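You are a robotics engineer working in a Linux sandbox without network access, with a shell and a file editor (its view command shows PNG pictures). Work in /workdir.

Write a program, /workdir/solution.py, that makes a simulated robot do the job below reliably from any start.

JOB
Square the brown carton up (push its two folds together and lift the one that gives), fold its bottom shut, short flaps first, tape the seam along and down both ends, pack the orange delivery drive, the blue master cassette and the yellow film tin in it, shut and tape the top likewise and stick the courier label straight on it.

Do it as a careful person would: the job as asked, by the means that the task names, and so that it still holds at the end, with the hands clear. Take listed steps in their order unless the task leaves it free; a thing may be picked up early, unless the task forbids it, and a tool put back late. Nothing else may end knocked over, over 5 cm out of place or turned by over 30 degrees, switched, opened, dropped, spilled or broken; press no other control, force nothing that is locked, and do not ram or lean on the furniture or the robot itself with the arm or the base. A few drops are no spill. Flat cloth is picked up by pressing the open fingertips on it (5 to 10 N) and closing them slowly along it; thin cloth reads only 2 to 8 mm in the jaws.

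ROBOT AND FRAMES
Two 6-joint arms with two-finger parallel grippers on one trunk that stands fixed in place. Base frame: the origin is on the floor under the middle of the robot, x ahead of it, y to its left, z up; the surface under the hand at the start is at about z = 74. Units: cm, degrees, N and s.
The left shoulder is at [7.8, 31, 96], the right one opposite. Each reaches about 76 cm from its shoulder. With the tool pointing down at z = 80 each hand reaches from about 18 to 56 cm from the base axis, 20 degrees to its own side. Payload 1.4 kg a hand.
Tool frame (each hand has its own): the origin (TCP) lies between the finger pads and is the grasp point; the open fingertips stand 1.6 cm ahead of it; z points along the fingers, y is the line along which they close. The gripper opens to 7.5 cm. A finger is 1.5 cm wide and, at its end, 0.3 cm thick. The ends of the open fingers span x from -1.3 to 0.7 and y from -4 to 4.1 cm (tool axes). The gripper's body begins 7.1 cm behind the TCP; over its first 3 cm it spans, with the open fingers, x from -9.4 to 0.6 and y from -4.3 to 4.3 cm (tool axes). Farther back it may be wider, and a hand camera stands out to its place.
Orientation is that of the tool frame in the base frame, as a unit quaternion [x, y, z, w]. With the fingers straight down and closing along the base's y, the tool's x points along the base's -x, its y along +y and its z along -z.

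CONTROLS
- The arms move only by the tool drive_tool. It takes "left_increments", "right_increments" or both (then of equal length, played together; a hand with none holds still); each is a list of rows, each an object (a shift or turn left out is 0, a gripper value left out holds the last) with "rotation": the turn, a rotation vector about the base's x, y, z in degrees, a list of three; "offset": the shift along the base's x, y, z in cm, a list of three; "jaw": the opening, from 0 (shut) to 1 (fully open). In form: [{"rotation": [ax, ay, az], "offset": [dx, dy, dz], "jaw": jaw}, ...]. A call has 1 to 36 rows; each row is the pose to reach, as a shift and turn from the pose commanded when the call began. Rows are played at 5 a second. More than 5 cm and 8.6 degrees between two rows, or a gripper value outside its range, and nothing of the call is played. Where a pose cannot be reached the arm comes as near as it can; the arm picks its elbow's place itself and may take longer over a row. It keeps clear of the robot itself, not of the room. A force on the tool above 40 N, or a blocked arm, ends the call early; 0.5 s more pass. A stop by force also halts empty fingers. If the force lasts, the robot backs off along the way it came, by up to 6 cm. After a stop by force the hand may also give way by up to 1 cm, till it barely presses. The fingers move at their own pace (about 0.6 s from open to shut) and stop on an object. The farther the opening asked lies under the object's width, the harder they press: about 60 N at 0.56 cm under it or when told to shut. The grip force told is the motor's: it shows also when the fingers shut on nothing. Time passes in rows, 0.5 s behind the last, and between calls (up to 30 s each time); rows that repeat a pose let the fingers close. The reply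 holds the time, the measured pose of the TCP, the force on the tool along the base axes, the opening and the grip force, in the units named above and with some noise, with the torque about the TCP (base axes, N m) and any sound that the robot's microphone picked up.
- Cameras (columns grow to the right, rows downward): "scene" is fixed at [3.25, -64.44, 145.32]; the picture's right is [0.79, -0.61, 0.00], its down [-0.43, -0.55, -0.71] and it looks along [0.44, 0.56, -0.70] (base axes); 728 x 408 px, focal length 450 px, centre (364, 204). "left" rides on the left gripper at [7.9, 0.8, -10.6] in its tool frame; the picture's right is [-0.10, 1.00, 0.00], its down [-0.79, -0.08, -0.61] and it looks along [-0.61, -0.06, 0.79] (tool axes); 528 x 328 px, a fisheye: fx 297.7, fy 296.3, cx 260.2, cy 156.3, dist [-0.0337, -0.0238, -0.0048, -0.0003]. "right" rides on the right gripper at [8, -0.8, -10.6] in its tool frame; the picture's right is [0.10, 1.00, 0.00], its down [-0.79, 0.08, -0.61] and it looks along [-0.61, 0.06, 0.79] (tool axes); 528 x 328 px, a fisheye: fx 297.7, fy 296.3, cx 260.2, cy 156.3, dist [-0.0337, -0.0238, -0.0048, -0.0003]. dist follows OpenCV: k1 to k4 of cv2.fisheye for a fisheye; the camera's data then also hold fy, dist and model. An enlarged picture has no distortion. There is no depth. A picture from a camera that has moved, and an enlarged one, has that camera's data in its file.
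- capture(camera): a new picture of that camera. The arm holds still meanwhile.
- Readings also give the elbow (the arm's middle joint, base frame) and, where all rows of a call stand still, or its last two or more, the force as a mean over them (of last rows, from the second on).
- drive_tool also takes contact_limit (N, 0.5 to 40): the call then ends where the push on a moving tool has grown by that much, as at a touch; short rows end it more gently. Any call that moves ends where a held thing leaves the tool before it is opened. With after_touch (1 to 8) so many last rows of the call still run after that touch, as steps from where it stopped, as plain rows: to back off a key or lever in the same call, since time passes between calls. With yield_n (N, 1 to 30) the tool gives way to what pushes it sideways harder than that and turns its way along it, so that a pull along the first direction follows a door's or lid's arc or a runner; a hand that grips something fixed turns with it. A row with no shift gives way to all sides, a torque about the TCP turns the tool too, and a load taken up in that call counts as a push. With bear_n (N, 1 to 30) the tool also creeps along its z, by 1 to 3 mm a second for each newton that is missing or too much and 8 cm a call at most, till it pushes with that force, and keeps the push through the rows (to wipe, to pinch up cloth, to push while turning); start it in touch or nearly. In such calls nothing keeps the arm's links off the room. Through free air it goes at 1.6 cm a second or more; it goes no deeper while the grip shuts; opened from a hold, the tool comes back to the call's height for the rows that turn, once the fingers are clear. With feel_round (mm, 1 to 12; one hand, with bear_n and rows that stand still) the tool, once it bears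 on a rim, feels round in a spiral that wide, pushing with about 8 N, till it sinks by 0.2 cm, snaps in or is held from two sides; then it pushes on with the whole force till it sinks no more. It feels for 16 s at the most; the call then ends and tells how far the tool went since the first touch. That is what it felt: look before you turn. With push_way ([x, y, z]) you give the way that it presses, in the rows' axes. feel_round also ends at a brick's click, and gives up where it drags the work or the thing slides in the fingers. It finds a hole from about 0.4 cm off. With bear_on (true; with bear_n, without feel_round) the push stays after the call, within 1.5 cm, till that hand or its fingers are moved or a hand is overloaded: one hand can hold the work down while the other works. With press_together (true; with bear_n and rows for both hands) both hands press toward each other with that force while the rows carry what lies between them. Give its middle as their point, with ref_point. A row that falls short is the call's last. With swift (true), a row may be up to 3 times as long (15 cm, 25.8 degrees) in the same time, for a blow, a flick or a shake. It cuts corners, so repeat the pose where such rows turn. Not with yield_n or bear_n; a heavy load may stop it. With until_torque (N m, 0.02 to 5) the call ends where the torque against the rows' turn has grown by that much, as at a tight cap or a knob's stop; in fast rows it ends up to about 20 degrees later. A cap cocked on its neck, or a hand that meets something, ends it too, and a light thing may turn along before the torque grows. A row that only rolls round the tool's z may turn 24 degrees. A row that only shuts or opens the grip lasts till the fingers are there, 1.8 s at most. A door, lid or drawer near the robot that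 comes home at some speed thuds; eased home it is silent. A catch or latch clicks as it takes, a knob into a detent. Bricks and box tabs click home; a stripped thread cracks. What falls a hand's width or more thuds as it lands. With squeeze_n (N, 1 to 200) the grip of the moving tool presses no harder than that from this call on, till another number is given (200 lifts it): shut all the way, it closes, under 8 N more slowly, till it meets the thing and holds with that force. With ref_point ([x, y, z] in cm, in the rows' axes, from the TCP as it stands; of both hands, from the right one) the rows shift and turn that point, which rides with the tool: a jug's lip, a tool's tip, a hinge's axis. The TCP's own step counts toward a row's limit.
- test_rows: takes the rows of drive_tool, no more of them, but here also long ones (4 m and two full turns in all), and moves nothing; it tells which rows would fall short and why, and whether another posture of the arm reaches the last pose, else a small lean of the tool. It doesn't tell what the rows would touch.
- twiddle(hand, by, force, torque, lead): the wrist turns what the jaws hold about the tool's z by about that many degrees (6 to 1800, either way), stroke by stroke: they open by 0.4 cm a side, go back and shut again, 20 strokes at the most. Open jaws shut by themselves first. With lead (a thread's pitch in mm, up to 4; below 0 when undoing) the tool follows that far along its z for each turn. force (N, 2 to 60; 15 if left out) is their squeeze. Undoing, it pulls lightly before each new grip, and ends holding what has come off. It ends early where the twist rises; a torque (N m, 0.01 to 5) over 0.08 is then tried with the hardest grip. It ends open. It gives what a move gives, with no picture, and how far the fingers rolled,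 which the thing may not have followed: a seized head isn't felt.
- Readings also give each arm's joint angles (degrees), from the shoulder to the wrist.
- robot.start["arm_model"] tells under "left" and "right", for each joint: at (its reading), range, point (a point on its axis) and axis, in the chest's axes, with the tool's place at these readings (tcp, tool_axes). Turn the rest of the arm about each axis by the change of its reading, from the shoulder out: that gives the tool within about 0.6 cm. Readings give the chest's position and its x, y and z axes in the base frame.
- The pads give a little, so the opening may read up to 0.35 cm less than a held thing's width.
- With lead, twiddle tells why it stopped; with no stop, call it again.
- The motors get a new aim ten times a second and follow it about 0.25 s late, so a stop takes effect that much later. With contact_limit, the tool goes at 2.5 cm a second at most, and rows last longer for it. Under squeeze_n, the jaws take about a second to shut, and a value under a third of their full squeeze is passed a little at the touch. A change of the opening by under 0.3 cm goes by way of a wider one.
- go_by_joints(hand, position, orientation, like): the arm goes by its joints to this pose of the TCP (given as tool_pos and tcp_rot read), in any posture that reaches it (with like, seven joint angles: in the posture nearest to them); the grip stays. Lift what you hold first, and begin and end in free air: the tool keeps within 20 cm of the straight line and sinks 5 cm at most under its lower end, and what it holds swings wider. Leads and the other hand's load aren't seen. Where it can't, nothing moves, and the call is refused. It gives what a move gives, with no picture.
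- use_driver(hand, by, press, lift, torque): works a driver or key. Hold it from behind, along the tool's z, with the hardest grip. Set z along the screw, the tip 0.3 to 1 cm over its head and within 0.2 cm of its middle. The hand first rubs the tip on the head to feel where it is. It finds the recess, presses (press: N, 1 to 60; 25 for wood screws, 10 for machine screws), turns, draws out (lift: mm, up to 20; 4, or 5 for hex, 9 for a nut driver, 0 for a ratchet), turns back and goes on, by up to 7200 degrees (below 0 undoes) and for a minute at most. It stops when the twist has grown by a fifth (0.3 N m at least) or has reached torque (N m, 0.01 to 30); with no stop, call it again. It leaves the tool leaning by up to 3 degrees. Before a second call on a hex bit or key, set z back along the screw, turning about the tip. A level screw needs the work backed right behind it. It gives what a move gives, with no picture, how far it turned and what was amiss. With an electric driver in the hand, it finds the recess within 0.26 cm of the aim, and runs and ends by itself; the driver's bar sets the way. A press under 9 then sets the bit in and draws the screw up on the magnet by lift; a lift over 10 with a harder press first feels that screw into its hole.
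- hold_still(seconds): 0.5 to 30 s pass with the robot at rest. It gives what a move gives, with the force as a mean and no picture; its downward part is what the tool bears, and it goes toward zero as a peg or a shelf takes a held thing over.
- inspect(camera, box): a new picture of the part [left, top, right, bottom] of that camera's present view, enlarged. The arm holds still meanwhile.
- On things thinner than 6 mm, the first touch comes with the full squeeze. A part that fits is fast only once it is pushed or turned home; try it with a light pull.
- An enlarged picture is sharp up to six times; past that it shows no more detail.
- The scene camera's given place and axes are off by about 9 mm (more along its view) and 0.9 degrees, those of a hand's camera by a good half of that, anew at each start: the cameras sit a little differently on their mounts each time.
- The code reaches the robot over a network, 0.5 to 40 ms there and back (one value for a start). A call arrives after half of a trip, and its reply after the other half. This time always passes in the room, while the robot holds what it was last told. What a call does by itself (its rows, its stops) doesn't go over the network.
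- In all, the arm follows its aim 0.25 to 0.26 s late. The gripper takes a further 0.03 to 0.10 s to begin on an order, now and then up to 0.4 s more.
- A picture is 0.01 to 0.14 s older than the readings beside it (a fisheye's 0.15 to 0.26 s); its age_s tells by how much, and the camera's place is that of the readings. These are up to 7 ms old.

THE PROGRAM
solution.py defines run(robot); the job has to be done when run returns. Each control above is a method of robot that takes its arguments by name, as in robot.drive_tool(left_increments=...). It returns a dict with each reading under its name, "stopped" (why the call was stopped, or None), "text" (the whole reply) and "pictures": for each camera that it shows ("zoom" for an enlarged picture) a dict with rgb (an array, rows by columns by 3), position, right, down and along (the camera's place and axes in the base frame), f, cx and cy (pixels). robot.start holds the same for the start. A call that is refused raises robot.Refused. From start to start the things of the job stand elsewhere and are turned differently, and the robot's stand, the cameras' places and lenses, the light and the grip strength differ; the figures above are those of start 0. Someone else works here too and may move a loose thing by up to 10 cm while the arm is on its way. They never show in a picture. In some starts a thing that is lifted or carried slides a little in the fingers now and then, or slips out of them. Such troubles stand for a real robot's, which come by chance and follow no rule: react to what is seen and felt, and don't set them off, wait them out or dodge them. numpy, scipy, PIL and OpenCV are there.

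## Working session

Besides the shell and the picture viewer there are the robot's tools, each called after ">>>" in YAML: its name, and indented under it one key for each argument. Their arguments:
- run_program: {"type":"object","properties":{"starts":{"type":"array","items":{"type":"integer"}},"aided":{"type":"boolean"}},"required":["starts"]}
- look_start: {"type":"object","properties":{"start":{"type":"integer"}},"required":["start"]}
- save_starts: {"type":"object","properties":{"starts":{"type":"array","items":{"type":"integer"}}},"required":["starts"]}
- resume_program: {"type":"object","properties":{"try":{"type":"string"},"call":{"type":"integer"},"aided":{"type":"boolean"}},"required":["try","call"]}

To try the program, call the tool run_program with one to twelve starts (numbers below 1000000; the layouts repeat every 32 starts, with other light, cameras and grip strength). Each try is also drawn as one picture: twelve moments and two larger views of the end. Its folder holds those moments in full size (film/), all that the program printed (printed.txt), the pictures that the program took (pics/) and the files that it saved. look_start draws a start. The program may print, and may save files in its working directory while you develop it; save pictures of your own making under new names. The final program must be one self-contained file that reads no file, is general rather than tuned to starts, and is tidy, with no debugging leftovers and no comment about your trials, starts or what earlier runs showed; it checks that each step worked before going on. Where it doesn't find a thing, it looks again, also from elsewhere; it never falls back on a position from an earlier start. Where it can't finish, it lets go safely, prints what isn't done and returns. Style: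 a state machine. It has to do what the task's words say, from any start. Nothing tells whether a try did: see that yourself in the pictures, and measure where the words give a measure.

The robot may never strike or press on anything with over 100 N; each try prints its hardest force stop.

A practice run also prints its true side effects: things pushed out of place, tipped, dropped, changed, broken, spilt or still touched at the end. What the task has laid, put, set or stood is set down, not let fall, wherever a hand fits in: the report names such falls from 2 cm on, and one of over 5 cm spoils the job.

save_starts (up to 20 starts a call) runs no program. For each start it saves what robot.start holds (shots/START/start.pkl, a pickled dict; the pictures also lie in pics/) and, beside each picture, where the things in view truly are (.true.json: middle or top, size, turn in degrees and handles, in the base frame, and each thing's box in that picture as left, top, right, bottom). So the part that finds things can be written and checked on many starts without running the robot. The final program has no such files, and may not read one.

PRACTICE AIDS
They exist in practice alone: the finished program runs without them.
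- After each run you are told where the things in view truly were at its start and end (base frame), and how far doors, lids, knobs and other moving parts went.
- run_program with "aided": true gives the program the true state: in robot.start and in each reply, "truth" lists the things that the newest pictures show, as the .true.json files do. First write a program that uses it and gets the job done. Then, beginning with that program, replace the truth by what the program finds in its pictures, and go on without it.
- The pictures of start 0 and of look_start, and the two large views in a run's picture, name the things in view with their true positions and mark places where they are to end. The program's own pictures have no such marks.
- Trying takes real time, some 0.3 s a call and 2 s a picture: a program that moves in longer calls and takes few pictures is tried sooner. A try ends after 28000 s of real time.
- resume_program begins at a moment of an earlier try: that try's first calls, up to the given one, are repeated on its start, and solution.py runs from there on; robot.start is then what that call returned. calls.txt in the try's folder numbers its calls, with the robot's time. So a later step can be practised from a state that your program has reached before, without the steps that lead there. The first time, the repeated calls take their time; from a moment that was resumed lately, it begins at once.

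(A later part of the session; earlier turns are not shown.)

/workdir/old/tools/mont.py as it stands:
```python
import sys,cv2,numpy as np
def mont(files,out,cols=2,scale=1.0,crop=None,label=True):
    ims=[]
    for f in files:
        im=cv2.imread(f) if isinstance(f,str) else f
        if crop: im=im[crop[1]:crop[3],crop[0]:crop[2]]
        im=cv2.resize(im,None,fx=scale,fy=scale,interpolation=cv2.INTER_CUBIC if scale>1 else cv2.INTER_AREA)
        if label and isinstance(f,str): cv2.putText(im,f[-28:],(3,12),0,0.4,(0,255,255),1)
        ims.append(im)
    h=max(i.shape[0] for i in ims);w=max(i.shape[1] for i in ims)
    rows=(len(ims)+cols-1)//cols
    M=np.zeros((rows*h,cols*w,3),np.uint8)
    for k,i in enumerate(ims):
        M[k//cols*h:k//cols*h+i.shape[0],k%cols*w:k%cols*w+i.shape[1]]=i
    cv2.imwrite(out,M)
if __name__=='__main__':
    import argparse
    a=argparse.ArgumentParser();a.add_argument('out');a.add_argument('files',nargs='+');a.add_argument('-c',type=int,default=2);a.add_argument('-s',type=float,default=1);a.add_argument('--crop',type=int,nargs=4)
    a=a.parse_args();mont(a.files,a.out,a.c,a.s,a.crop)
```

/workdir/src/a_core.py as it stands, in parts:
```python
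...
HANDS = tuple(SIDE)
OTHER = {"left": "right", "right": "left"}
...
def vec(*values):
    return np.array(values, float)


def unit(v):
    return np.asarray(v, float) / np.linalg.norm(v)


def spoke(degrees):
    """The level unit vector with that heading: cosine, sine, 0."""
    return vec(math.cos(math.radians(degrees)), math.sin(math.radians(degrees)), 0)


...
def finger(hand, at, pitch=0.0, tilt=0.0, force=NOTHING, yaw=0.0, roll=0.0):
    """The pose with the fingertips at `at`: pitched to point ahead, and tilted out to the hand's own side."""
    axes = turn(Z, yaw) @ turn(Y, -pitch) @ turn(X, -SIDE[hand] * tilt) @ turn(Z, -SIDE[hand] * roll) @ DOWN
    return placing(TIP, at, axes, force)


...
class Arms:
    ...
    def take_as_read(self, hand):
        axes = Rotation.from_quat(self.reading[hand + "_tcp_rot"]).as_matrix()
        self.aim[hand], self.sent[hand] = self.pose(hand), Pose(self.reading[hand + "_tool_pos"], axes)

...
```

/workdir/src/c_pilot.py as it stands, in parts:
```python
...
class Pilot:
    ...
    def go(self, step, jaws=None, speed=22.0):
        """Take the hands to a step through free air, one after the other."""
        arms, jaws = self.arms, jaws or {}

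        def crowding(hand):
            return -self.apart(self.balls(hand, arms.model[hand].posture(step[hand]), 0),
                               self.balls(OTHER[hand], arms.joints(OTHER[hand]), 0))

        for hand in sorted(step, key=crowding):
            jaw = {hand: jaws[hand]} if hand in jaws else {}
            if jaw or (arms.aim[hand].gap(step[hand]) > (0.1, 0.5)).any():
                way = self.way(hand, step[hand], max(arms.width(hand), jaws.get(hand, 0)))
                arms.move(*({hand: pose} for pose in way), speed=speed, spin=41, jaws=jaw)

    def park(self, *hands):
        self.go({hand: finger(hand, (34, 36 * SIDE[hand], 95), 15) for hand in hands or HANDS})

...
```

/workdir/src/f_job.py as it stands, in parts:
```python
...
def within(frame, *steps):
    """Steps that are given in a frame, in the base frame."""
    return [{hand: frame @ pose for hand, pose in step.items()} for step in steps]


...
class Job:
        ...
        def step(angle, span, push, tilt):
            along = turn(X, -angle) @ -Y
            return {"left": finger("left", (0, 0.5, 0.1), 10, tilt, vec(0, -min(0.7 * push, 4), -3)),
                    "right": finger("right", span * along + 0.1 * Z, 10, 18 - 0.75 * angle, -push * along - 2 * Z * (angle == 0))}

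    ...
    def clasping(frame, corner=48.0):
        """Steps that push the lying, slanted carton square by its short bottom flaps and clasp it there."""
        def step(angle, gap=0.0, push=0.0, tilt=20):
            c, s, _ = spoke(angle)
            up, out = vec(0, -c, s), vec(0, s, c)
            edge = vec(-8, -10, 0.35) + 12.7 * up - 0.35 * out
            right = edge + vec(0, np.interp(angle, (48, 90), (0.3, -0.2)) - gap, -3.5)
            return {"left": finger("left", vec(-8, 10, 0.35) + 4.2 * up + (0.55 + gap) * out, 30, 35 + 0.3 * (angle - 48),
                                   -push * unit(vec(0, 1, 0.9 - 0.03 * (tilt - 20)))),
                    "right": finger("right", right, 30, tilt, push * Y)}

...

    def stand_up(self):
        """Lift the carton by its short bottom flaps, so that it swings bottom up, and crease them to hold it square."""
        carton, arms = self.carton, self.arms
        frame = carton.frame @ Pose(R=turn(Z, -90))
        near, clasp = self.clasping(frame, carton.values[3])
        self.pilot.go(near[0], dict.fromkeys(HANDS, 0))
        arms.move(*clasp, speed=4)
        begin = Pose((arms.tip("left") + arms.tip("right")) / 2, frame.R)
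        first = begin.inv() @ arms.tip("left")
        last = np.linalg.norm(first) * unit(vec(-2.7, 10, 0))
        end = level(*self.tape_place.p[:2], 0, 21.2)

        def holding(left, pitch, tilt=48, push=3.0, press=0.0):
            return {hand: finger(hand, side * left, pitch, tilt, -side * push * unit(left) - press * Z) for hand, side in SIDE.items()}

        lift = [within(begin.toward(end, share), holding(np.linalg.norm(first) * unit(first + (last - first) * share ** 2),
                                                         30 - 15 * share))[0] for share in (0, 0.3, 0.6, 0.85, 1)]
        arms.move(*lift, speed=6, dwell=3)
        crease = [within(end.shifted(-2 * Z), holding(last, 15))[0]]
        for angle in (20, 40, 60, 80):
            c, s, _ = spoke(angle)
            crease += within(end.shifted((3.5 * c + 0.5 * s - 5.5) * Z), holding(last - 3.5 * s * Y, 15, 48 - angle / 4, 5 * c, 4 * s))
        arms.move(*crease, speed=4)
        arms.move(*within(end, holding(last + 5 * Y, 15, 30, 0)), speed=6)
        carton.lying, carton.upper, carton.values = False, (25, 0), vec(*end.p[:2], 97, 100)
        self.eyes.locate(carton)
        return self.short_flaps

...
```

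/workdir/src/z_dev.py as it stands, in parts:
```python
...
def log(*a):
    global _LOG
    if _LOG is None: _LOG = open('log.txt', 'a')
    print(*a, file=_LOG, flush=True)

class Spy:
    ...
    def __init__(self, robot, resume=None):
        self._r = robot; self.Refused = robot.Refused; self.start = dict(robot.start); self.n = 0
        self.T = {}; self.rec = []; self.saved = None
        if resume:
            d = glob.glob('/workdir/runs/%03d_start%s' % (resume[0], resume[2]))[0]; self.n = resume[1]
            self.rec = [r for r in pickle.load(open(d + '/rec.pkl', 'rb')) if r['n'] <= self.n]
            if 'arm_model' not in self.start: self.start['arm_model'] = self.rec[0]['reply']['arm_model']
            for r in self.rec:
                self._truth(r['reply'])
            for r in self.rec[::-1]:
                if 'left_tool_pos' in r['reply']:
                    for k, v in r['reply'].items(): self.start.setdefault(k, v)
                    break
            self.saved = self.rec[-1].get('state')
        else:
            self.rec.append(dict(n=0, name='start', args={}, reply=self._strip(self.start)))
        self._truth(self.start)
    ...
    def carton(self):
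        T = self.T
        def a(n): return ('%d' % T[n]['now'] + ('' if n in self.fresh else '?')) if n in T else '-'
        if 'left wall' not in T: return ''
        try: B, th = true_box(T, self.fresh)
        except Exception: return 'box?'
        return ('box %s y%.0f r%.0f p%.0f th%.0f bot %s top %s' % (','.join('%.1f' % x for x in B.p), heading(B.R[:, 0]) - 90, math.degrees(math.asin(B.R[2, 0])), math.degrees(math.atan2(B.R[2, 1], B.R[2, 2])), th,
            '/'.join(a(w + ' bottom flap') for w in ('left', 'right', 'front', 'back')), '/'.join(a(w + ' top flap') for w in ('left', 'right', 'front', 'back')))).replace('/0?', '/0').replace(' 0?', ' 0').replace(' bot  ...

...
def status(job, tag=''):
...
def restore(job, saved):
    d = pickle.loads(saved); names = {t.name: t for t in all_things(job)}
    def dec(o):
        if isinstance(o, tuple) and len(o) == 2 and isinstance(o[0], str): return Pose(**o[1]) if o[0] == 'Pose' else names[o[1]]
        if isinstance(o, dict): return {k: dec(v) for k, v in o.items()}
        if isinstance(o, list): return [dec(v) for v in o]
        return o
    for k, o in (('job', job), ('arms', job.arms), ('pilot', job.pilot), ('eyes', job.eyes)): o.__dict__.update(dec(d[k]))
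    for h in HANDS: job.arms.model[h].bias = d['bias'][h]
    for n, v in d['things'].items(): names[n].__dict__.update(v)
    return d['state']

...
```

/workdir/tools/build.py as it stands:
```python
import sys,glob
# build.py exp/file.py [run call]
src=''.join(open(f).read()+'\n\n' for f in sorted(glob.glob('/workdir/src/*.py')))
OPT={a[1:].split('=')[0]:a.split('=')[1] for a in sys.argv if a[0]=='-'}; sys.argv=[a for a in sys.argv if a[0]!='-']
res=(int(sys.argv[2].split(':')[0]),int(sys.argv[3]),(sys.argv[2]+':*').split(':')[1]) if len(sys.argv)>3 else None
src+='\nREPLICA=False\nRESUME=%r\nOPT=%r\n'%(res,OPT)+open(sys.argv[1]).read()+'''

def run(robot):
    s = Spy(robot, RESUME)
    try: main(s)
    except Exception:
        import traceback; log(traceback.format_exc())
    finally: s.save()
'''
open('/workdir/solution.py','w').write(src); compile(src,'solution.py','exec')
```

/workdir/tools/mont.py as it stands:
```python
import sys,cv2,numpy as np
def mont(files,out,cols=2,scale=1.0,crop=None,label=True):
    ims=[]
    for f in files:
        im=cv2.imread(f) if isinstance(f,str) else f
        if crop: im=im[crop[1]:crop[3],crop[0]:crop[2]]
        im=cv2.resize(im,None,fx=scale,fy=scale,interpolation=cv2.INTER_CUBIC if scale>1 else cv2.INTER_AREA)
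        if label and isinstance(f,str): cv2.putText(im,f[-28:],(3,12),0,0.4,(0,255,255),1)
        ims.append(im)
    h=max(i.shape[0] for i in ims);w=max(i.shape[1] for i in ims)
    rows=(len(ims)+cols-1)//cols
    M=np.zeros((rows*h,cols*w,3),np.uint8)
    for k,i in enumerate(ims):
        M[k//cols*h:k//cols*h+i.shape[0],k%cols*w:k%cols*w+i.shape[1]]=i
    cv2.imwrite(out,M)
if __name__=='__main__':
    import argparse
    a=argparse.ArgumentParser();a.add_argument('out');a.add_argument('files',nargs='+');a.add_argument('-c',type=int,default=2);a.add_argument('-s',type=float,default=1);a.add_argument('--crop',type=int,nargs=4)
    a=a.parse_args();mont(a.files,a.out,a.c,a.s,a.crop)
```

>>> run_program:
  starts: [8,2]
  aided: true

```text
start 8: the program ran to its end; ended at 43 s after 29 calls; force stops 0; side effects: none; picture: runs/046_start8/film.png
truly, at the start (base frame, cm): brown carton middle [50.8, -12.1, 74.2], turned -113.0 degrees; orange delivery drive middle [47.9, 9.6, 75.0], turned -103.0 degrees; brown carton inside top [46.9, -10.5, 80.8], turned -113.0 degrees; blue master cassette middle [60.4, 19.3, 74.8], turned 157.0 degrees; yellow film tin middle [70.9, -5.2, 75.0], turned -121.0 degrees; courier label middle [76.5, 15.0, 81.5], turned -113.0 degrees; brown carton back bottom flap middle [38.2, -21.0, 75.0], turned to 0.0 degrees (shut 90.0, open 0.0); brown carton front bottom flap middle [43.3, -9.0, 74.2], turned to 0.0 degrees (shut 90.0, open 0.0); brown carton right bottom flap middle [37.2, -24.3, 74.4], turned to -0.0 degrees (shut 90.0, open 0.0); brown carton left bottom flap middle [45.0, -5.9, 74.8], turned to 0.0 degrees (shut 90.0, open 0.0); brown carton back wall middle [45.7, -24.1, 75.0], turned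 to 178.0 degrees (shut 90.0, open 0.0); brown carton left wall middle [52.1, -8.9, 74.8], turned to 2.0 degrees (shut 90.0, open 0.0); brown carton back top flap middle [53.2, -27.3, 75.0], turned to 0.0 degrees (shut 90.0, open 0.0); brown carton front top flap middle [58.3, -15.3, 74.2], turned to 0.0 degrees (shut 90.0, open 0.0); brown carton left top flap middle [59.3, -11.9, 74.8], turned to 0.0 degrees (shut 90.0, open 0.0); yellow t-shirt middle [62.8, 56.3, 77.2], its own corners (two of the hem, then the upper outer ends) [[60.4, 53.6, 74.1], [61.4, 59.4, 74.1], [59.9, 65.4, 74.1], [67.4, 51.6, 74.1]], the middle of its top edge [64.0, 58.0, 79.8], 20% lying open
truly, at the end (base frame, cm): brown carton middle [50.8, -12.1, 74.2], turned -113.0 degrees; orange delivery drive middle [48.5, 39.2, 75.0], turned -81.0 degrees; brown carton inside top [46.9, -10.5, 80.8], turned -113.0 degrees; blue master cassette middle [50.8, 26.5, 74.8], turned 164.0 degrees; yellow film tin middle [59.7, 6.7, 75.0], turned -121.0 degrees; courier label middle [76.5, 15.0, 81.5], turned -113.0 degrees; brown carton left wall middle [52.1, -8.9, 74.8], turned to 2.0 degrees (shut 90.0, open 0.0); brown carton left bottom flap middle [45.0, -5.9, 74.8], turned to 0.0 degrees (shut 90.0, open 0.0); brown carton left top flap middle [59.3, -11.9, 74.8], turned to 0.0 degrees (shut 90.0, open 0.0); brown carton front bottom flap middle [43.3, -9.0, 74.2], turned to 0.0 degrees (shut 90.0, open 0.0); brown carton front top flap middle [58.3, -15.3, 74.2], turned to 0.0 degrees (shut 90.0, open 0.0); label feeder middle [79.5, 13.6, 77.7], turned -113.0 degrees; brown carton back wall middle [45.7, -24.1, 75.0], turned to 178.0 degrees (shut 90.0, open 0.0); brown carton back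 bottom flap middle [38.2, -21.0, 75.0], turned to 0.0 degrees (shut 90.0, open 0.0); brown carton back top flap middle [53.2, -27.3, 75.0], turned to 0.0 degrees (shut 90.0, open 0.0); carton leaflet middle [86.5, -20.6, 87.3], turned -91.0 degrees
truly, parts that move: brown carton back bottom flap turns from 90 (shut) to 0 (open) degrees: 0 at the start, 0 to 0 on the way, 0 at the end; brown carton front bottom flap turns from 90 (shut) to 0 (open) degrees: 0 at the start, 0 to 0 on the way, 0 at the end; brown carton right bottom flap turns from 90 (shut) to 0 (open) degrees: -0 at the start, -0 to -0 on the way, -0 at the end; brown carton left bottom flap turns from 90 (shut) to 0 (open) degrees: 0 at the start, 0 to 0 on the way, 0 at the end; brown carton back wall turns from 90 (shut) to 0 (open) degrees: 178 at the start, 178 to 178 on the way, 178 at the end; brown carton left wall turns from 90 (shut) to 0 (open) degrees: 2 at the start, 2 to 2 on the way, 2 at the end; brown carton back top flap turns from 90 (shut) to 0 (open) degrees: 0 at the start, 0 to 0 on the way, 0 at the end; brown carton front top flap turns from 90 (shut) to 0 (open) degrees: 0 at the start, 0 to 0 on the way, 0 at the end

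start 2: the program ran to its end; ended at 117 s after 74 calls; force stops 0; side effects: none; picture: runs/046_start2/film.png
truly, at the start (base frame, cm): brown carton middle [39.4, -21.0, 74.2], turned -83.0 degrees; orange delivery drive middle [31.7, -2.7, 75.0], turned -84.0 degrees; brown carton inside top [35.2, -21.5, 80.8], turned -83.0 degrees; blue master cassette middle [40.3, -2.5, 74.8], turned -101.0 degrees; yellow film tin middle [49.2, -4.3, 75.0], turned 149.0 degrees; courier label middle [57.5, 8.2, 81.5], turned -79.0 degrees; brown carton left bottom flap middle [31.3, -18.4, 74.8], turned to 0.0 degrees (shut 90.0, open 0.0); brown carton front bottom flap middle [31.3, -22.0, 74.2], turned to 0.0 degrees (shut 90.0, open 0.0); brown carton left wall middle [39.0, -17.5, 74.8], turned to 2.0 degrees (shut 90.0, open 0.0); brown carton back bottom flap middle [32.8, -34.9, 75.0], turned to 0.0 degrees (shut 90.0, open 0.0); brown carton left top flap middle [46.7, -16.6, 74.8], turned to 0.0 degrees (shut 90.0, open 0.0); brown carton back wall middle [40.9, -33.9, 75.0], turned to 178.0 degrees (shut 90.0, open 0.0); brown carton front top flap middle [47.5, -20.1, 74.2], turned to 0.0 degrees (shut 90.0, open 0.0); yellow t-shirt middle [47.8, 46.3, 77.2], its own corners (two of the hem, then the upper outer ends) [[45.4, 43.6, 74.1], [46.4, 49.4, 74.1], [44.9, 55.4, 74.1], [52.4, 41.6, 74.1]], the middle of its top edge [49.0, 48.0, 79.8], 20% lying open; brown carton back top flap middle [49.0, -33.0, 75.0], turned to 0.0 degrees (shut 90.0, open 0.0); carton leaflet middle [71.7, -25.0, 87.3], turned -88.0 degrees
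truly, at the end (base frame, cm): brown carton middle [45.7, -6.3, 74.2], turned -58.0 degrees; orange delivery drive middle [31.4, 28.3, 75.0], turned -61.0 degrees; brown carton inside top [42.2, -8.5, 80.8], turned -58.0 degrees; blue master cassette middle [41.5, 30.1, 74.8], turned -55.0 degrees; yellow film tin middle [49.7, 32.4, 75.0], turned -170.0 degrees; courier label middle [57.5, 8.2, 81.5], turned -79.0 degrees; brown carton back bottom flap middle [43.9, -18.8, 83.2], turned to 0.0 degrees (shut 90.0, open 0.0); brown carton back wall middle [50.8, -14.5, 83.2], turned to 138.2 degrees (shut 90.0, open 0.0); brown carton left bottom flap middle [36.4, -6.0, 78.8], turned to 1.5 degrees (shut 90.0, open 0.0); brown carton left wall middle [42.9, -1.8, 78.8], turned to 41.8 degrees (shut 90.0, open 0.0); brown carton right bottom flap middle [47.0, -23.1, 78.6], turned to 1.1 degrees (shut 90.0, open 0.0); brown carton back top flap middle [57.7, -10.3, 83.2], turned to 0.0 degrees (shut 90.0, open 0.0); brown carton left top flap middle [49.5, 2.3, 78.9], turned to -0.8 degrees (shut 90.0, open 0.0); brown carton front bottom flap middle [38.8, -10.6, 74.2], turned to 0.1 degrees (shut 90.0, open 0.0); brown carton front top flap middle [52.6, -2.0, 74.2], turned to 0.7 degrees (shut 90.0, open 0.0); label feeder middle [60.8, 8.8, 77.7], turned -79.0 degrees
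truly, parts that move: brown carton left bottom flap turns from 90 (shut) to 0 (open) degrees: 0 at the start, 0 to 3.1 on the way, 1.5 at the end; brown carton front bottom flap turns from 90 (shut) to 0 (open) degrees: 0 at the start, 0 to 0.8 on the way, 0.1 at the end; brown carton left wall turns from 90 (shut) to 0 (open) degrees: 2 at the start, 2 to 104.9 on the way, 41.8 at the end; brown carton back bottom flap turns from 90 (shut) to 0 (open) degrees: 0 at the start, 0 to 0 on the way, 0 at the end; brown carton left top flap turns from 90 (shut) to 0 (open) degrees: 0 at the start, -0.8 to 7.8 on the way, -0.8 at the end; brown carton back wall turns from 90 (shut) to 0 (open) degrees: 178 at the start, 75.1 to 178 on the way, 138.2 at the end; brown carton front top flap turns from 90 (shut) to 0 (open) degrees: 0 at the start, 0 to 0.7 on the way, 0.7 at the end; brown carton back top flap turns from 90 (shut) to 0 (open) degrees: 0 at the start, 0 to 0 on the way, 0 at the end
```

```bash
cd /workdir; cat runs/046*/log.txt
```

```text
#2 t2 == survey cpu0  box 40.1,-27.5,74.6 y7 r0 p90 th2 bot 0/-/0/0 top 0/-/0/0
#2 t2 == plan cpu0  box 40.1,-27.5,74.6 y7 r0 p90 th2 bot 0/-/0/0 top 0/-/0/0
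  flat 41.0,-4.0 tape 45.0,-16.0 -33 pack 38.0,7.0 55
  drag delivery drive ['32,-3', '31,0', '32,31'] -> 31.4,28.3 -61.0
  drag master cassette ['40,-2', '43,24', '41,32'] -> 41.5,30.1 -55.0
  drag film tin ['49,-4', '50,30', '49,34'] -> 49.7,32.4 -170.0
#27 t40 == clear cpu1 R[-7.9,20.3,-6.8] F0,1,-0 w7.5|  box 40.2,-27.5,74.6 y7 r0 p90 th2 bot 0/-/0/0 top 0/-/0/0
#38 t56 == lay_out cpu0  box 41.5,-11.4,74.6 y-0 r0 p90 th2 bot 0/-/0/0 top 0/-/0/0
#41 t61 squar L[18.3,0.1,-0.2] F-2,-4,1 w0.0| R[-18.7,-0.4,-0.1] F0,-2,0 w0.0|  box 41.5,-11.4,74.6 y-0 r0 p90 th2 bot 0/-/0/0 top 0/-/0/0
#42 t64 squar L[15.8,0.1,-0.5] F-6,-7,2 w0.0| R[-16.3,-0.4,-0.1] F3,2,-0 w0.0|  box 41.3,-10.2,75.9 y-1 r-5 p90 th2 bot 0/-/0/0 top 0/-/0/0
#43 t67 squar L[16.0,-0.0,-0.7] F-4,-11,2 w0.0| R[-16.5,-0.3,-0.1] F2,1,0 w0.0|  box 41.5,-7.6,83.3 y-1 r-32 p90 th2 bot 0/-/0/0 top 0/-/0/0
#44 t70 squar L[8.1,-6.1,-0.6] F-10,-8,3 w0.0| R[-9.1,5.6,-0.3] F4,-4,0 w0.0|  box 41.3,-1.9,80.8 y-2 r1 p89 th105 bot 0/-/0/0 top 7/-/0/0
#45 t73 squar L[17.0,-0.5,-0.1] F2,1,0 w0.0| R[-13.8,11.6,-0.4] F0,1,-0 w0.0|  box 41.8,-8.1,79.2 y1 r-0 p90 th48 bot 0/-/0/0 top 1/-/0/0
#49 t76 == square_up cpu0 L[9.3,20.7,-9.6] F-0,-2,0 w0.0|  box 41.7,-8.1,79.2 y1 r0 p90 th48 top 1/0/0/0
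#53 t86 stand L[10.9,-2.2,-8.3] F-2,0,0 w0.0| R[-10.2,-0.6,-8.4] F3,-0,1 w0.0|  box 41.6,-3.9,82.5 y1 r-10 p91 th68 bot 3/3/0/0 top 1/0/0/0
#54 t91 stand L[6.3,17.6,-2.9] F-0,-1,-1 w0.0| R[-11.7,17.3,-8.6] F0,-0,0 w0.0|  box 48.3,-10.4,78.7 y32 r-0 p90 th42 bot 1/1/0/0
#55 t93 stand L[4.9,10.3,-4.5] F-0,-0,0 w0.0| R[-9.7,10.4,-7.8] F-0,1,-1 w0.0|  box 48.3,-10.4,78.7 y32 r-0 p90 th42 bot 1/1/0/0
#56 t95 stand L[11.1,16.3,-0.1] F1,1,0 w0.0|  box 48.3,-10.4,78.7 y32 r-0 p90 th42 bot 1/1/0/0
#60 t99 == stand_up cpu0  box 48.3,-10.4,78.7 y32 r-0 p90 th42 bot 1/1/0/0
#64 t106 short L[8.6,6.3,-1.9] F0,-1,0 w0.0| R[-6.9,6.8,-2.3] F-0,1,0 w0.0|  box 48.3,-10.4,78.7 y32 r-0 p90 th42 bot 1/1/0/0
#65 t108 short L[12.4,4.2,-2.1] F0,0,0 w0.0| R[-6.9,6.8,-2.2] F-0,1,0 w0.0|  box 48.3,-10.4,78.7 y32 r-0 p90 th42 bot 1/1/0/0
#66 t109 short L[7.0,7.0,-1.7] F-0,1,-0 w0.0| R[-6.9,6.8,-2.2] F-0,1,0 w0.0|  box 48.3,-10.4,78.7 y32 r-0 p90 th42 bot 1/1/0/0
#67 t110 short L[6.9,7.0,-1.6] F0,1,-0 w0.0| R[-10.7,5.5,-1.7] F-0,0,-0 w0.0|  box 48.3,-10.4,78.7 y32 r-0 p90 th42 bot 1/1/0/0
#68 t111 short L[6.9,7.0,-1.6] F0,1,-0 w0.0| R[-6.0,7.7,-2.1] F0,1,-0 w0.0|  box 48.3,-10.4,78.7 y32 r-0 p90 th42 bot 1/1/0/0
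#69 t113 short L[6.9,21.3,-1.6] F0,1,-0 w0.0| R[-7.4,21.3,-1.4] F0,1,-0 w0.0|  box 48.3,-10.4,78.7 y32 r-0 p90 th42 bot 1/1/0/0
#73 t117 == short_flaps cpu0 R[0.8,20.8,-8.3] F-0,1,-0 w0.0|  box 48.3,-10.4,78.7 y32 r-0 p90 th42 bot 1/1/0/0
#2 t2 == survey cpu0  box 48.3,-18.1,74.6 y-23 r0 p90 th2
#2 t2 == plan cpu0  box 48.3,-18.1,74.6 y-23 r0 p90 th2
  flat 49.0,-8.0 tape 51.0,-10.0 -43 pack 49.0,1.0 55
  drag delivery drive ['48,10', '48,36', '48,41'] -> 48.5,39.2 -81.0
  drag master cassette ['60,19', '54,24', '50,27'] -> 50.8,26.5 164.0
  drag film tin ['71,-5', '42,24', '41,35'] -> 59.7,6.7 -121.0
  #29 left hand out of reach, approached as far as the arm can: row 8 (row 8: the arm would meet the other arm; short by 1.1 cm and 1.0 degrees)
Traceback (most recent call last):
  File "solution.py", line 1482, in run
    try: main(s)
         ~~~~^^^
  File "solution.py", line 1477, in main
    drive(job,getattr(job,OPT.get('s') or restore(job,s.saved)) if s.saved else job.survey,until)
    ~~~~~^^^^^^^^^^^^^^^^^^^^^^^^^^^^^^^^^^^^^^^^^^^^^^^^^^^^^^^^^^^^^^^^^^^^^^^^^^^^^^^^^^^^^^^^
  File "solution.py", line 1434, in drive
    t0 = time.process_time(); name = state.__name__; state = state()
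                                                             ~~~~~^^
  File "solution.py", line 791, in clear
    self.make_handy(item, needed)
    ~~~~~~~~~~~~~~~^^^^^^^^^^^^^^
  File "solution.py", line 816, in make_handy
    self.eyes.locate(item, ["left"])
    ~~~~~~~~~~~~~~~~^^^^^^^^^^^^^^^^
  File "solution.py", line 711, in locate
    self.pilot.go({hand: self.lookout(hand, target, distance)[hand] for hand in hands})
    ~~~~~~~~~~~~~^^^^^^^^^^^^^^^^^^^^^^^^^^^^^^^^^^^^^^^^^^^^^^^^^^^^^^^^^^^^^^^^^^^^^^
  File "solution.py", line 504, in go
    arms.move(*({hand: pose} for pose in way), speed=speed, spin=41, jaws=jaw)
    ~~~~~~~~~^^^^^^^^^^^^^^^^^^^^^^^^^^^^^^^^^^^^^^^^^^^^^^^^^^^^^^^^^^^^^^^^^
  File "solution.py", line 1426, in move
    try: inner(*a, **k)
         ~~~~~^^^^^^^^^
  File "solution.py", line 245, in move
    self.play(chunk, jaws, options)
    ~~~~~~~~~^^^^^^^^^^^^^^^^^^^^^^
  File "solution.py", line 261, in play
    raise Trouble(self.reading["stopped"] or "a pose was out of reach")
<run_path>.Trouble: a pose was out of reach
```

```bash
cd /workdir && cat old/exp/e11.py; cat runs/020*/log.txt | cut -c1-220; echo; cat old/exp/e10.py; cat runs/019*/log.txt | cut -c1-220; tail -12 runs/018*/log.txt | cut -c1-200
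```

```text
def main(s,A):
    l=A.pose('left')@TIP; r=A.pose('right')@TIP; m=(l+r)/2; d0=(r-l)/2; n=np.linalg.norm(d0); d1=n*unit(vec(2.7,-10,0))
    def hold(p,d,phi,b=48,f=3,yaw=0,fz=0):
        return {h:HP(A,h,p-SIDE[h]*d,b,phi,0,yaw,SIDE[h]*f*unit(d)+fz*Z) for h in HANDS}
    end=vec(41,-9,95.2)
    for k in (0.3,0.6,0.85,1):
        A.move(**hold(m+(end-m)*k,n*unit(d0+(d1-d0)*k*k),30-15*k,yaw=8-8*k),speed=6); rep(A,'k%.1f'%k)
    end[2]=93.2; A.move(**hold(end,d1,15),speed=4); rep(A,'down'); snap(s,end-8*Z,16)
    for a in (20,40,60,80,92):
        c,sn=math.cos(math.radians(a)),math.sin(math.radians(a)); p=end.copy(); p[2]=89.7+3.5*c+0.5*sn
        A.move(**hold(p,d1+3.5*sn*Y,15,48-a*0.25,f=5*c,fz=-4*sn),speed=4); rep(A,'a%d'%a)
    snap(s,end-8*Z,16)
    A.move(**{h:A.aim[h].shifted(vec(0,SIDE[h]*8,7)) for h in HANDS},speed=5); rep(A,'off'); snap(s,end-8*Z,16)
#35 k0.3 L[9.6,-1.0,-8.3] F1,0,-2| R[-10.3,2.5,-8.1] F0,-2,0| box 48.5,-8.6,83.8 y9 r-11 p96 th82 bot 4/4/0/0
#36 k0.6 L[9.7,-0.9,-8.3] F0,1,-3| R[-10.3,2.4,-8.1] F1,-2,0| box 48.1,-8.6,85.8 y8 r-7 p112 th82 bot 5/5/0/0
#37 k0.8 L[9.8,-1.0,-8.4] F0,1,-2| R[-10.2,2.1,-8.0] F1,-2,0| box 46.6,-8.4,87.0 y8 r-2 p133 th82 bot 5/5/0/0
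#38 k1.0 L[9.8,-1.1,-8.6] F0,1,-2| R[-10.3,1.8,-7.8] F1,-3,0| box 40.5,-9.4,86.8 y7 r-4 p-178 th81 bot 5/4/0/0
#39 down L[9.7,-1.0,-8.4] F0,4,1| R[-10.1,1.7,-8.0] F1,-4,1| box 40.8,-9.1,85.5 y8 r-1 p-180 th80 bot 5/7/0/0
#41 a20 L[9.1,-1.1,-8.3] F-2,6,4| R[-9.4,1.8,-7.9] F1,-6,3| box 40.8,-9.0,85.4 y8 r0 p180 th80 bot 15/16/0/0
#42 a40 L[8.3,-1.2,-8.0] F-2,7,6| R[-8.6,2.0,-7.6] F0,-6,5| box 40.8,-9.0,85.4 y8 r0 p180 th80 bot 28/31/-2/-2
#43 a60 L[7.7,-1.4,-7.6] F-2,7,9| R[-8.1,2.2,-7.4] F0,-6,9| box 40.8,-9.0,85.4 y8 r0 p-180 th80 bot 40/40/-4/-4 top 0/0/0/1
#44 a80 L[7.4,-1.4,-7.2] F-2,6,11| R[-7.7,2.3,-7.1] F-2,-6,12| box 41.0,-9.1,85.4 y8 r0 p-180 th81 bot 48/50/-6/-6 top 0/0/0/2
#45 a92 L[7.2,-1.4,-7.0] F-2,5,13| R[-7.5,2.3,-6.8] F-3,-5,13| box 41.2,-9.1,85.4 y8 r0 p180 th82 bot 53/55/-6/-7 top 0/0/0/3
#47 off L[16.0,-0.6,-9.3] F0,-1,-2| R[-15.0,-0.0,-10.2] F0,0,-1| box 40.6,-9.1,85.4 y9 r0 p180 th80 bot 24/28/-1/-2 top 0/0/1/3?

def main(s,A):
    if REPLICA:
        s._r.put(Pose((51.4,-9.4,79.5),turn(Z,-11)@np.array([Y,Z,X]).T),53); A.move(right=Pose((32,-38,92),DOWN))
    B,th=true_box(s.T,s.fresh); w=B.R[:,2]; yaw=heading(w); v=np.cross(Z,w)
    p=np.array(s.T['back bottom flap']['centre'])-2.0*w; edge=B.p+11.45*w; edge[2]=74
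    P0=Pose(p,turn(Z,yaw-40)@np.array([Y,Z,X]).T); P=P0.turned(turn(v,25),p)
    A.move(left=[A.aim['left'].shifted(6*Z),P.shifted(-5*w+Z)],jaws={'left':0.5}); A.move(left=P,speed=6); rep(A,'in',['left']); A.grip(left=0.22)
    A.move(left=P0.turned(turn(v,25),edge).shifted(-4*w)); A.grip(left=0); rep(A,'shut',['left'])
    B,th=true_box(s.T,s.fresh); hold=B.inv()@A.aim['left']
    up=Pose((42,-8,74+11.45),np.array([Y,X,-Z]).T)
    path=[]
    for k in np.linspace(0,1,7):
        Q=B.toward(up,k); a=math.radians(25+65*k); Q.p[2]=75.5+11.45*math.sin(a)+5.2*math.cos(a); path.append(Q@hold)
    A.move(left=path,speed=10); rep(A,'up',['left'])
    A.move(left=up@hold,speed=4); rep(A,'down',['left']); A.grip(left=0.5)
    A.move(left=A.aim['left']@Pose((0,0,-7))); rep(A,'off',['left'])
    B,th=true_box(s.T,s.fresh); c=B.p.copy(); c[2]=74+11.45+4.45; yaw=heading(B.R[:,0])-90; v=turn(Z,yaw)@Y
    def both(r,z,b,f=0,phi=0): return {h:HP(A,h,c+SIDE[h]*r*v+z*Z,b,phi,90,yaw,-SIDE[h]*f*v) for h in HANDS}
    A.move(left=A.aim['left'].shifted(20*v))
    A.move(**both(17,-1.3,52),jaws={'left':1,'right':1}); rep(A,'ready')
    A.move(**both(12.5,-1.3,52,3),speed=5); rep(A,'in')
    A.move(**both(11,-1.3,52,8),speed=5); rep(A,'square'); snap(s,c)
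    for b in (35,20,5):
        A.move(**both(11,-1.3,b,8),speed=5); rep(A,'b%d'%b)
    snap(s,c)
#42 free L[10.1,7.3,-15.7] F-2,3,2| R[-31.6,10.9,-13.5] F0,0,0| box 51.4,-9.4,79.5 y-11 r0 p90 th53 bot 0/5/0/0
  #43 left hand out of reach, approached as far as the arm can: row 14 (row 14: the arm would meet the robot's body; short by 0.5 cm and 4.0 degrees)
  #44 left hand out of reach, approached as far as the arm can: row 1 (row 1: the arm would meet the robot's body; short by 1.1 cm and 4.0 degrees)
#44 in L[-2.1,5.8,-14.6] F0,0,0| box 51.4,-9.4,79.5 y-11 r0 p90 th53 bot 0/5/0/0
#45 shut L[-2.0,5.5,-14.6] F0,0,0| box 51.4,-9.4,79.5 y-11 r0 p90 th53 bot 0/5/0/0
#46 up L[-1.1,21.7,-3.3] F-1,1,-1| box 51.4,-9.4,79.5 y-11 r0 p90 th53 bot 0/5/0/0
#47 down L[-1.2,20.1,-3.3] F2,-3,-1| box 51.4,-9.4,79.5 y-11 r0 p90 th53 bot 0/5/0/0
  #49 left hand out of reach, approached as far as the arm can: row 2 (row 2: the arm can't take that pose from this posture; short by 1.1 cm and 1.0 degrees)
#49 off L[-1.3,24.9,-3.0] F0,0,0| box 51.4,-9.4,79.5 y-11 r0 p90 th53 bot 0/5/0/0
#51 ready L[17.1,10.1,-0.1] F1,1,2| R[-16.9,9.1,0.1] F1,0,-1| box 51.4,-9.4,79.5 y-11 r0 p90 th53 bot 0/5/0/0
#52 in L[11.2,10.4,-0.6] F1,0,2| R[-11.3,9.3,-0.2] F0,0,-1| box 51.4,-9.4,79.5 y-11 r0 p90 th53 bot 0/5/0/0
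#53 square L[7.1,10.9,-1.3] F1,0,1| R[-8.0,10.4,-0.6] F0,0,0| box 51.4,-9.4,79.5 y-11 r0 p90 th53 bot 0/5/0/0
#55 b35 L[6.2,11.5,-0.8] F2,-1,2| R[-6.9,10.8,-0.2] F0,0,1| box 51.4,-9.4,79.5 y-11 r0 p90 th53 bot 0/5/0/0
#56 b20 L[5.4,11.1,-0.5] F1,-1,2| R[-6.2,10.6,0.3] F0,0,1| box 51.4,-9.4,79.5 y-11 r0 p90 th53 bot 0/5/0/0
#57 b5 L[6.0,10.2,-0.0] F1,0,1| R[-6.4,9.9,0.7] F0,-1,1| box 51.4,-9.4,79.5 y-11 r0 p90 th53 bot 0/5/0/0
#29 t38 z18 L 37.1,-0.0,92.0 r1 F0,-2,-2 w0.0| R 47.1,-16.2,94.9 r0 F0,-1,0 w0.0|  box 44.7,-4.7,79.0 y28 r0 p90 th44 bot 1/0/0/0
    [ 7.8  13.07 -4.48] [-11.25  15.92  -3.31]
#30 t39 90 L 36.6,0.1,93.5 r0 F1,-2,-2 w0.0| R 47.4,-16.1,93.4 r0 F0,-1,1 w0.0|  box 44.7,-4.7,79.0 y28 r0 p90 th44 bot 1/0/0/0
    [ 8.13 14.59 -4.83] [-11.25  14.49  -2.99]
#31 t40 counter L 36.6,0.2,93.6 r1 F1,0,0 w0.0| R 46.9,-15.8,92.7 r1 F0,1,-1 w0.0|  box 44.7,-4.7,79.0 y28 r0 p90 th44 bot 1/0/0/0
    [ 8.24 14.66 -4.78] [-10.8   13.79  -3.25]
#32 t42 counter L 36.8,0.1,93.9 r1 F0,0,0 w0.0| R 47.3,-15.9,93.4 r1 F1,0,0 w0.0|  box 44.7,-4.7,79.0 y28 r0 p90 th44 bot 1/0/0/0
    [ 8.06 14.92 -4.66] [-11.04  14.45  -3.02]
#33 t43 down L 36.7,0.2,91.4 r0 F0,1,1 w0.0| R 47.1,-15.9,90.9 r1 F0,-1,1 w0.0|  box 44.7,-4.7,79.0 y28 r0 p90 th44 bot 1/0/0/0
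    [ 8.16 12.41 -4.74] [-10.96  11.94  -3.12]
#34 t45 off L 32.9,5.7,91.1 r0 F1,-2,-2 w0.0| R 51.2,-21.6,90.5 r0 F0,0,0 w0.0|  box 44.7,-4.7,79.0 y28 r0 p90 th44 bot 1/0/0/0
    [14.8  12.15 -5.51] [-17.86  11.52  -2.26]
```

```bash
cd /workdir && ls runs/046_start2/my; python3 tools/mont.py tmp/a.png runs/046_start2/my/04[89]*.png runs/046_start2/my/050*.png -c 2
```

```text
002_right.png
004_left.png
011_left.png
013_left.png
019_left.png
021_left.png
027_left.png
030_left.png
031_right.png
037_left.png
038_right.png
048_left.png
049_right.png
050_scene.png
059_left.png
060_right.png
061_scene.png
072_left.png
073_right.png
074_scene.png
```

View /workdir/tmp/a.png

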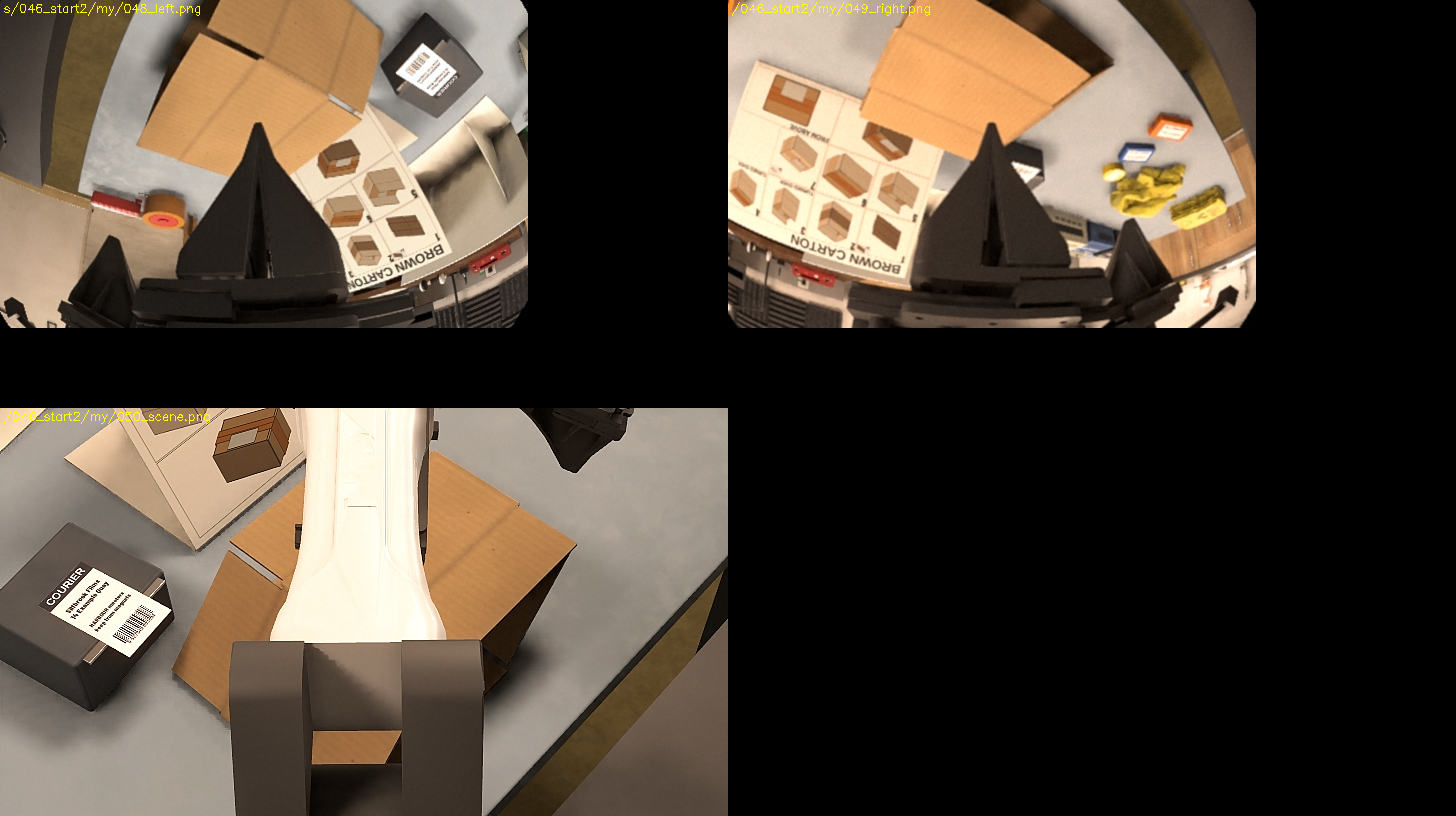

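```bash
cd /workdir && head -3 runs/020*/calls.txt; grep -o "RESUME=.*" runs/0{14,15,16,18,20}*/solution.py 2>/dev/null; ls runs/020*; for r in 014 015 016; do echo $r; grep -E "^#(2[0-9]|3[0-5]) " runs/$r*/log.txt | cut -c1-190; done; cat old/exp/e7.py
```

```text
1 2.8 s drive_tool
2 3.9 s drive_tool
3 5.0 s drive_tool
runs/014_start7/solution.py:RESUME=(7, 21)
runs/015_start7/solution.py:RESUME=(14, 32)
runs/016_start7/solution.py:RESUME=(7, 21)
runs/018_start7/solution.py:RESUME=(7, 21)
runs/020_start7/solution.py:RESUME=(15, 34)
calls.txt
film
film.png
log.txt
my
pics
printed.txt
rec.pkl
solution.py
014
#24 t30 near L 29.8,7.2,78.7 r0 F0,1,2 w0.0| R 35.3,-21.9,81.8 r0 F0,0,0 w0.0|  box 39.3,-5.6,79.3 y10 r0 p90 th48
#25 t31 th48 L 30.9,4.7,78.3 r0 F-1,2,3 w0.0| R 34.6,-20.2,82.7 r0 F0,0,-1 w0.0|  box 39.3,-5.2,79.3 y9 r0 p90 th48
#26 t32 th62 L 30.9,5.1,78.5 r0 F-1,1,2 w0.0| R 34.8,-18.4,84.4 r2 F1,-1,0 w0.0|  box 39.2,-4.4,80.2 y10 r-2 p89 th54 bot 3/1/0/0
#27 t34 th76 L 30.7,5.9,78.6 r1 F-1,2,3 w0.0| R 34.2,-16.0,85.5 r2 F1,-2,-1 w0.0|  box 38.8,-3.3,80.6 y8 r-1 p90 th68 bot 5/1/0/0
#28 t35 th90 L 30.2,6.8,78.0 r2 F0,1,0 w0.0| R 33.3,-13.1,85.8 r2 F0,-1,-2 w0.0|  box 38.5,-2.1,80.8 y7 r-0 p90 th83 bot 4/1/0/0
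#30 t36 fl30 L 30.2,6.7,77.4 r2 F0,3,1 w0.0| R 33.4,-12.2,85.9 r2 F0,-2,0 w0.0|  box 38.5,-1.8,80.9 y8 r-0 p90 th89 bot 4/2/0/0
#31 t37 fl60 L 30.7,6.3,77.3 r4 F-1,4,4 w0.0| R 34.4,-12.3,85.8 r5 F1,-6,2 w0.0|  box 39.3,-2.0,80.9 y9 r0 p90 th88 bot 5/7/0/0
#32 t38 fl90 L 31.5,6.3,77.3 r5 F-2,6,6 w0.0| R 35.2,-12.4,85.8 r7 F0,-8,3 w0.0|  box 40.2,-2.1,80.9 y8 r0 p90 th87 bot 5/8/0/0
#34 t40 off L 29.1,5.6,77.2 r0 F0,0,0 w0.0| R 31.3,-13.0,85.8 r8 F2,-8,3 w0.0|  box 37.2,-3.1,81.1 y5 r-0 p87 th87 bot 6/8/2/0
015
#33 t41 moved L 39.3,-0.5,77.5 r5 F0,3,0 w0.0| R 42.1,-19.6,85.6 r4 F1,-4,1 w0.0|  box 47.6,-9.1,80.9 y6 r-0 p90 th90 bot 5/5/0/0
#34 t42 tilted L 39.1,-0.9,77.9 r2 F0,2,0 w0.0| R 42.3,-19.3,85.9 r2 F0,-3,1 w0.0|  box 48.4,-8.4,82.1 y11 r-8 p90 th90 bot 4/4/0/0
#35 t43 in1 L 38.9,-1.2,77.1 r4 F-2,4,2 w0.0| R 42.4,-18.7,85.5 r2 F0,-3,1 w0.0|  box 48.6,-8.1,81.8 y11 r-6 p90 th94 bot 5/6/0/0
016
#25 t30 sq L 31.9,7.7,82.5 r0 F0,0,0 w0.0| R 37.2,-20.8,86.0 r10 F-2,-34,36 w0.0|  box 39.3,-5.6,79.3 y10 r0 p90 th48
#26 t31 z10 L 32.0,7.7,82.1 r0 F0,0,0 w0.0| R 38.0,-21.0,86.8 r10 F-1,-19,21 w0.0|  box 39.3,-5.6,79.3 y10 r0 p90 th48
#27 t32 z13 L 35.2,2.8,85.0 r0 F0,0,0 w0.0| R 40.7,-22.2,89.4 r10 F-1,-17,19 w0.0|  box 39.3,-5.6,79.3 y10 r0 p90 th48
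#28 t34 z16 L 36.2,1.3,88.5 r1 F1,-2,-1 w0.0| R 44.6,-23.3,91.1 r0 F0,0,0 w0.0|  box 39.3,-5.6,79.3 y10 r0 p90 th48
#29 t36 z18 L 37.1,-0.1,92.6 r0 F1,-2,-1 w0.0| R 47.6,-16.1,95.0 r2 F1,0,1 w0.0|  box 39.3,-5.6,79.3 y10 r0 p90 th48
#30 t37 90 L 36.6,-0.1,94.1 r0 F1,-2,-2 w0.0| R 47.6,-15.8,93.5 r1 F1,1,1 w0.0|  box 39.3,-5.6,79.3 y10 r0 p90 th48
#31 t38 counter L 36.7,-0.0,94.1 r1 F0,0,0 w0.0| R 46.0,-15.8,93.0 r4 F-3,-1,1 w0.0|  box 39.3,-5.6,79.3 y10 r0 p90 th48
#32 t39 counter L 36.8,0.0,94.0 r0 F0,0,0 w0.0| R 46.3,-15.9,93.8 r3 F-2,-1,2 w0.0|  box 39.3,-5.6,79.3 y10 r0 p90 th48
#33 t41 down L 36.8,0.1,91.6 r0 F-1,1,1 w0.0| R 46.2,-15.8,91.1 r3 F-2,-1,2 w0.0|  box 39.3,-5.6,79.3 y10 r0 p90 th48
#34 t43 off L 33.0,5.5,91.3 r0 F1,-2,-2 w0.0| R 52.3,-21.6,90.4 r3 F2,1,0 w0.0|  box 39.3,-5.6,79.3 y10 r0 p90 th48
TIP=vec(-0.3,0,1.6)
def main(s,A):
    B,th=true_box(s.T)
    u=-B.R[:,0]; u[2]=0; u=unit(u); w=np.cross(Z,u); Rz=np.array([w,-u,Z]).T
    def H(h,p,b,phi=12,f=(0,0,0)):
        sg=1 if h=='left' else -1
        return A.pushing(h,placing(TIP,p,Rz@turn(Y,-phi)@turn(X,-sg*b)@DOWN),f,TIP)
    d=6*w+8*u; l=A.pose('left')@TIP+d; r=A.pose('right')@TIP+d; e=unit(r-l)
    def rep(t):
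        show(A,t); B,th=true_box(s.T,s.fresh); log('   ',B.inv()@(A.pose('left')@TIP),B.inv()@(A.pose('right')@TIP))
    A.move(left=H('left',l,25,f=3*e),right=H('right',r,25,f=-3*e),speed=6); rep('moved')
    A.move(left=H('left',l,48,30,f=2*e),right=H('right',r,48,30,f=-2*e),speed=6); rep('tilted')
    for k,j in ((1,0.2),(2,0.8),(2.7,1.8),(3,3)):
        A.move(left=H('left',l+k*u+j*w,48,30+j*7,f=2*e),right=H('right',r-k*u+j*w,48,30+j*7,f=-2*e),speed=4); rep('in%d'%k)
    snap(s,B.p+d,16)
    A.move(left=A.aim['left'].shifted(-4*w-5*u),right=A.aim['right'].shifted(-4*w+5*u),speed=4); rep('off')
```

```bash
cd /workdir && python3 - <<'E'
f='src/z_dev.py'; s=open(f).read()
s=s.replace("""        try: inner(*a, **k)
        finally:
            if f in states: status(job, f[:5])""","""        for part in ([[x] for x in a] if f + '+' in states and a else [a]):
            try: inner(*part, **k)
            finally:
                if f in states or f + '+' in states: status(job, f[:5])""")
s=s.replace("self.saved = self.rec[-1].get('state')","self.saved = next((r['state'] for r in self.rec[::-1] if 'state' in r), None); self.exact = 'state' in self.rec[-1]")
s=s.replace("    return d['state']","    if not job.arms.robot.exact: [job.arms.take_as_read(h) for h in HANDS]\n    return d['state']")
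s=s.replace(".replace('/0?', '/0')",".replace('/-', '/0', 2 * ('right top flap' not in T)).replace('/0?', '/0')")
open(f,'w').write(s)
f='tools/build.py'; s=open(f).read()
s=s.replace("import traceback; log(traceback.format_exc())","import traceback, sys; log('!', repr(sys.exc_info()[1]), ['%s:%d' % (f.name, f.lineno) for f in traceback.extract_tb(sys.exc_info()[2])[2:]])")
open(f,'w').write(s)
f='src/c_pilot.py'; s=open(f).read()
s=s.replace("""        for hand in sorted(step, key=crowding):
""","""        for hand in sorted(step, key=crowding):
            if OTHER[hand] not in step and crowding(hand) > 0:
                self.park(OTHER[hand])
""")
open(f,'w').write(s)
f='src/f_job.py'; s=open(f).read()
a=s.index("        def step(angle, gap=0.0, push=0.0, tilt=20):"); b=s.index("    def stand_up")
s=s[:a]+'''        def step(angle, gap=0.0, push=0.0, tilt=-3):
            c, s, _ = spoke(angle)
            up, out = vec(0, -c, s), vec(0, s, c)
            left = vec(-8, 10, 0.35) + 4.6 * up + (0.55 + gap) * out
            edge = vec(-8, -10, 0.35) + 12.7 * up - 0.35 * out
            right = edge - (0, gap + (1.1 if tilt < 20 else 0.2), 2.6)
            along = unit(left - (edge if tilt < 20 else right))
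            return {"left": finger("left", left, 30, 35 + 0.3 * (angle - 48), -push * along),
                    "right": finger("right", right, 30, tilt, push * along)}

        return [within(frame, step(corner, 3.5)),
                within(frame, step(corner), *(step(angle, 0, 3.5) for angle in np.linspace(corner, 94, 5)), step(92, 0, 3, 48))]

'''+s[b:]
open(f,'w').write(s)
E
python3 tools/build.py exp/a1.py 46:2 49 -u=stand_up -t=stand_up+
```

```text
(no output)
```

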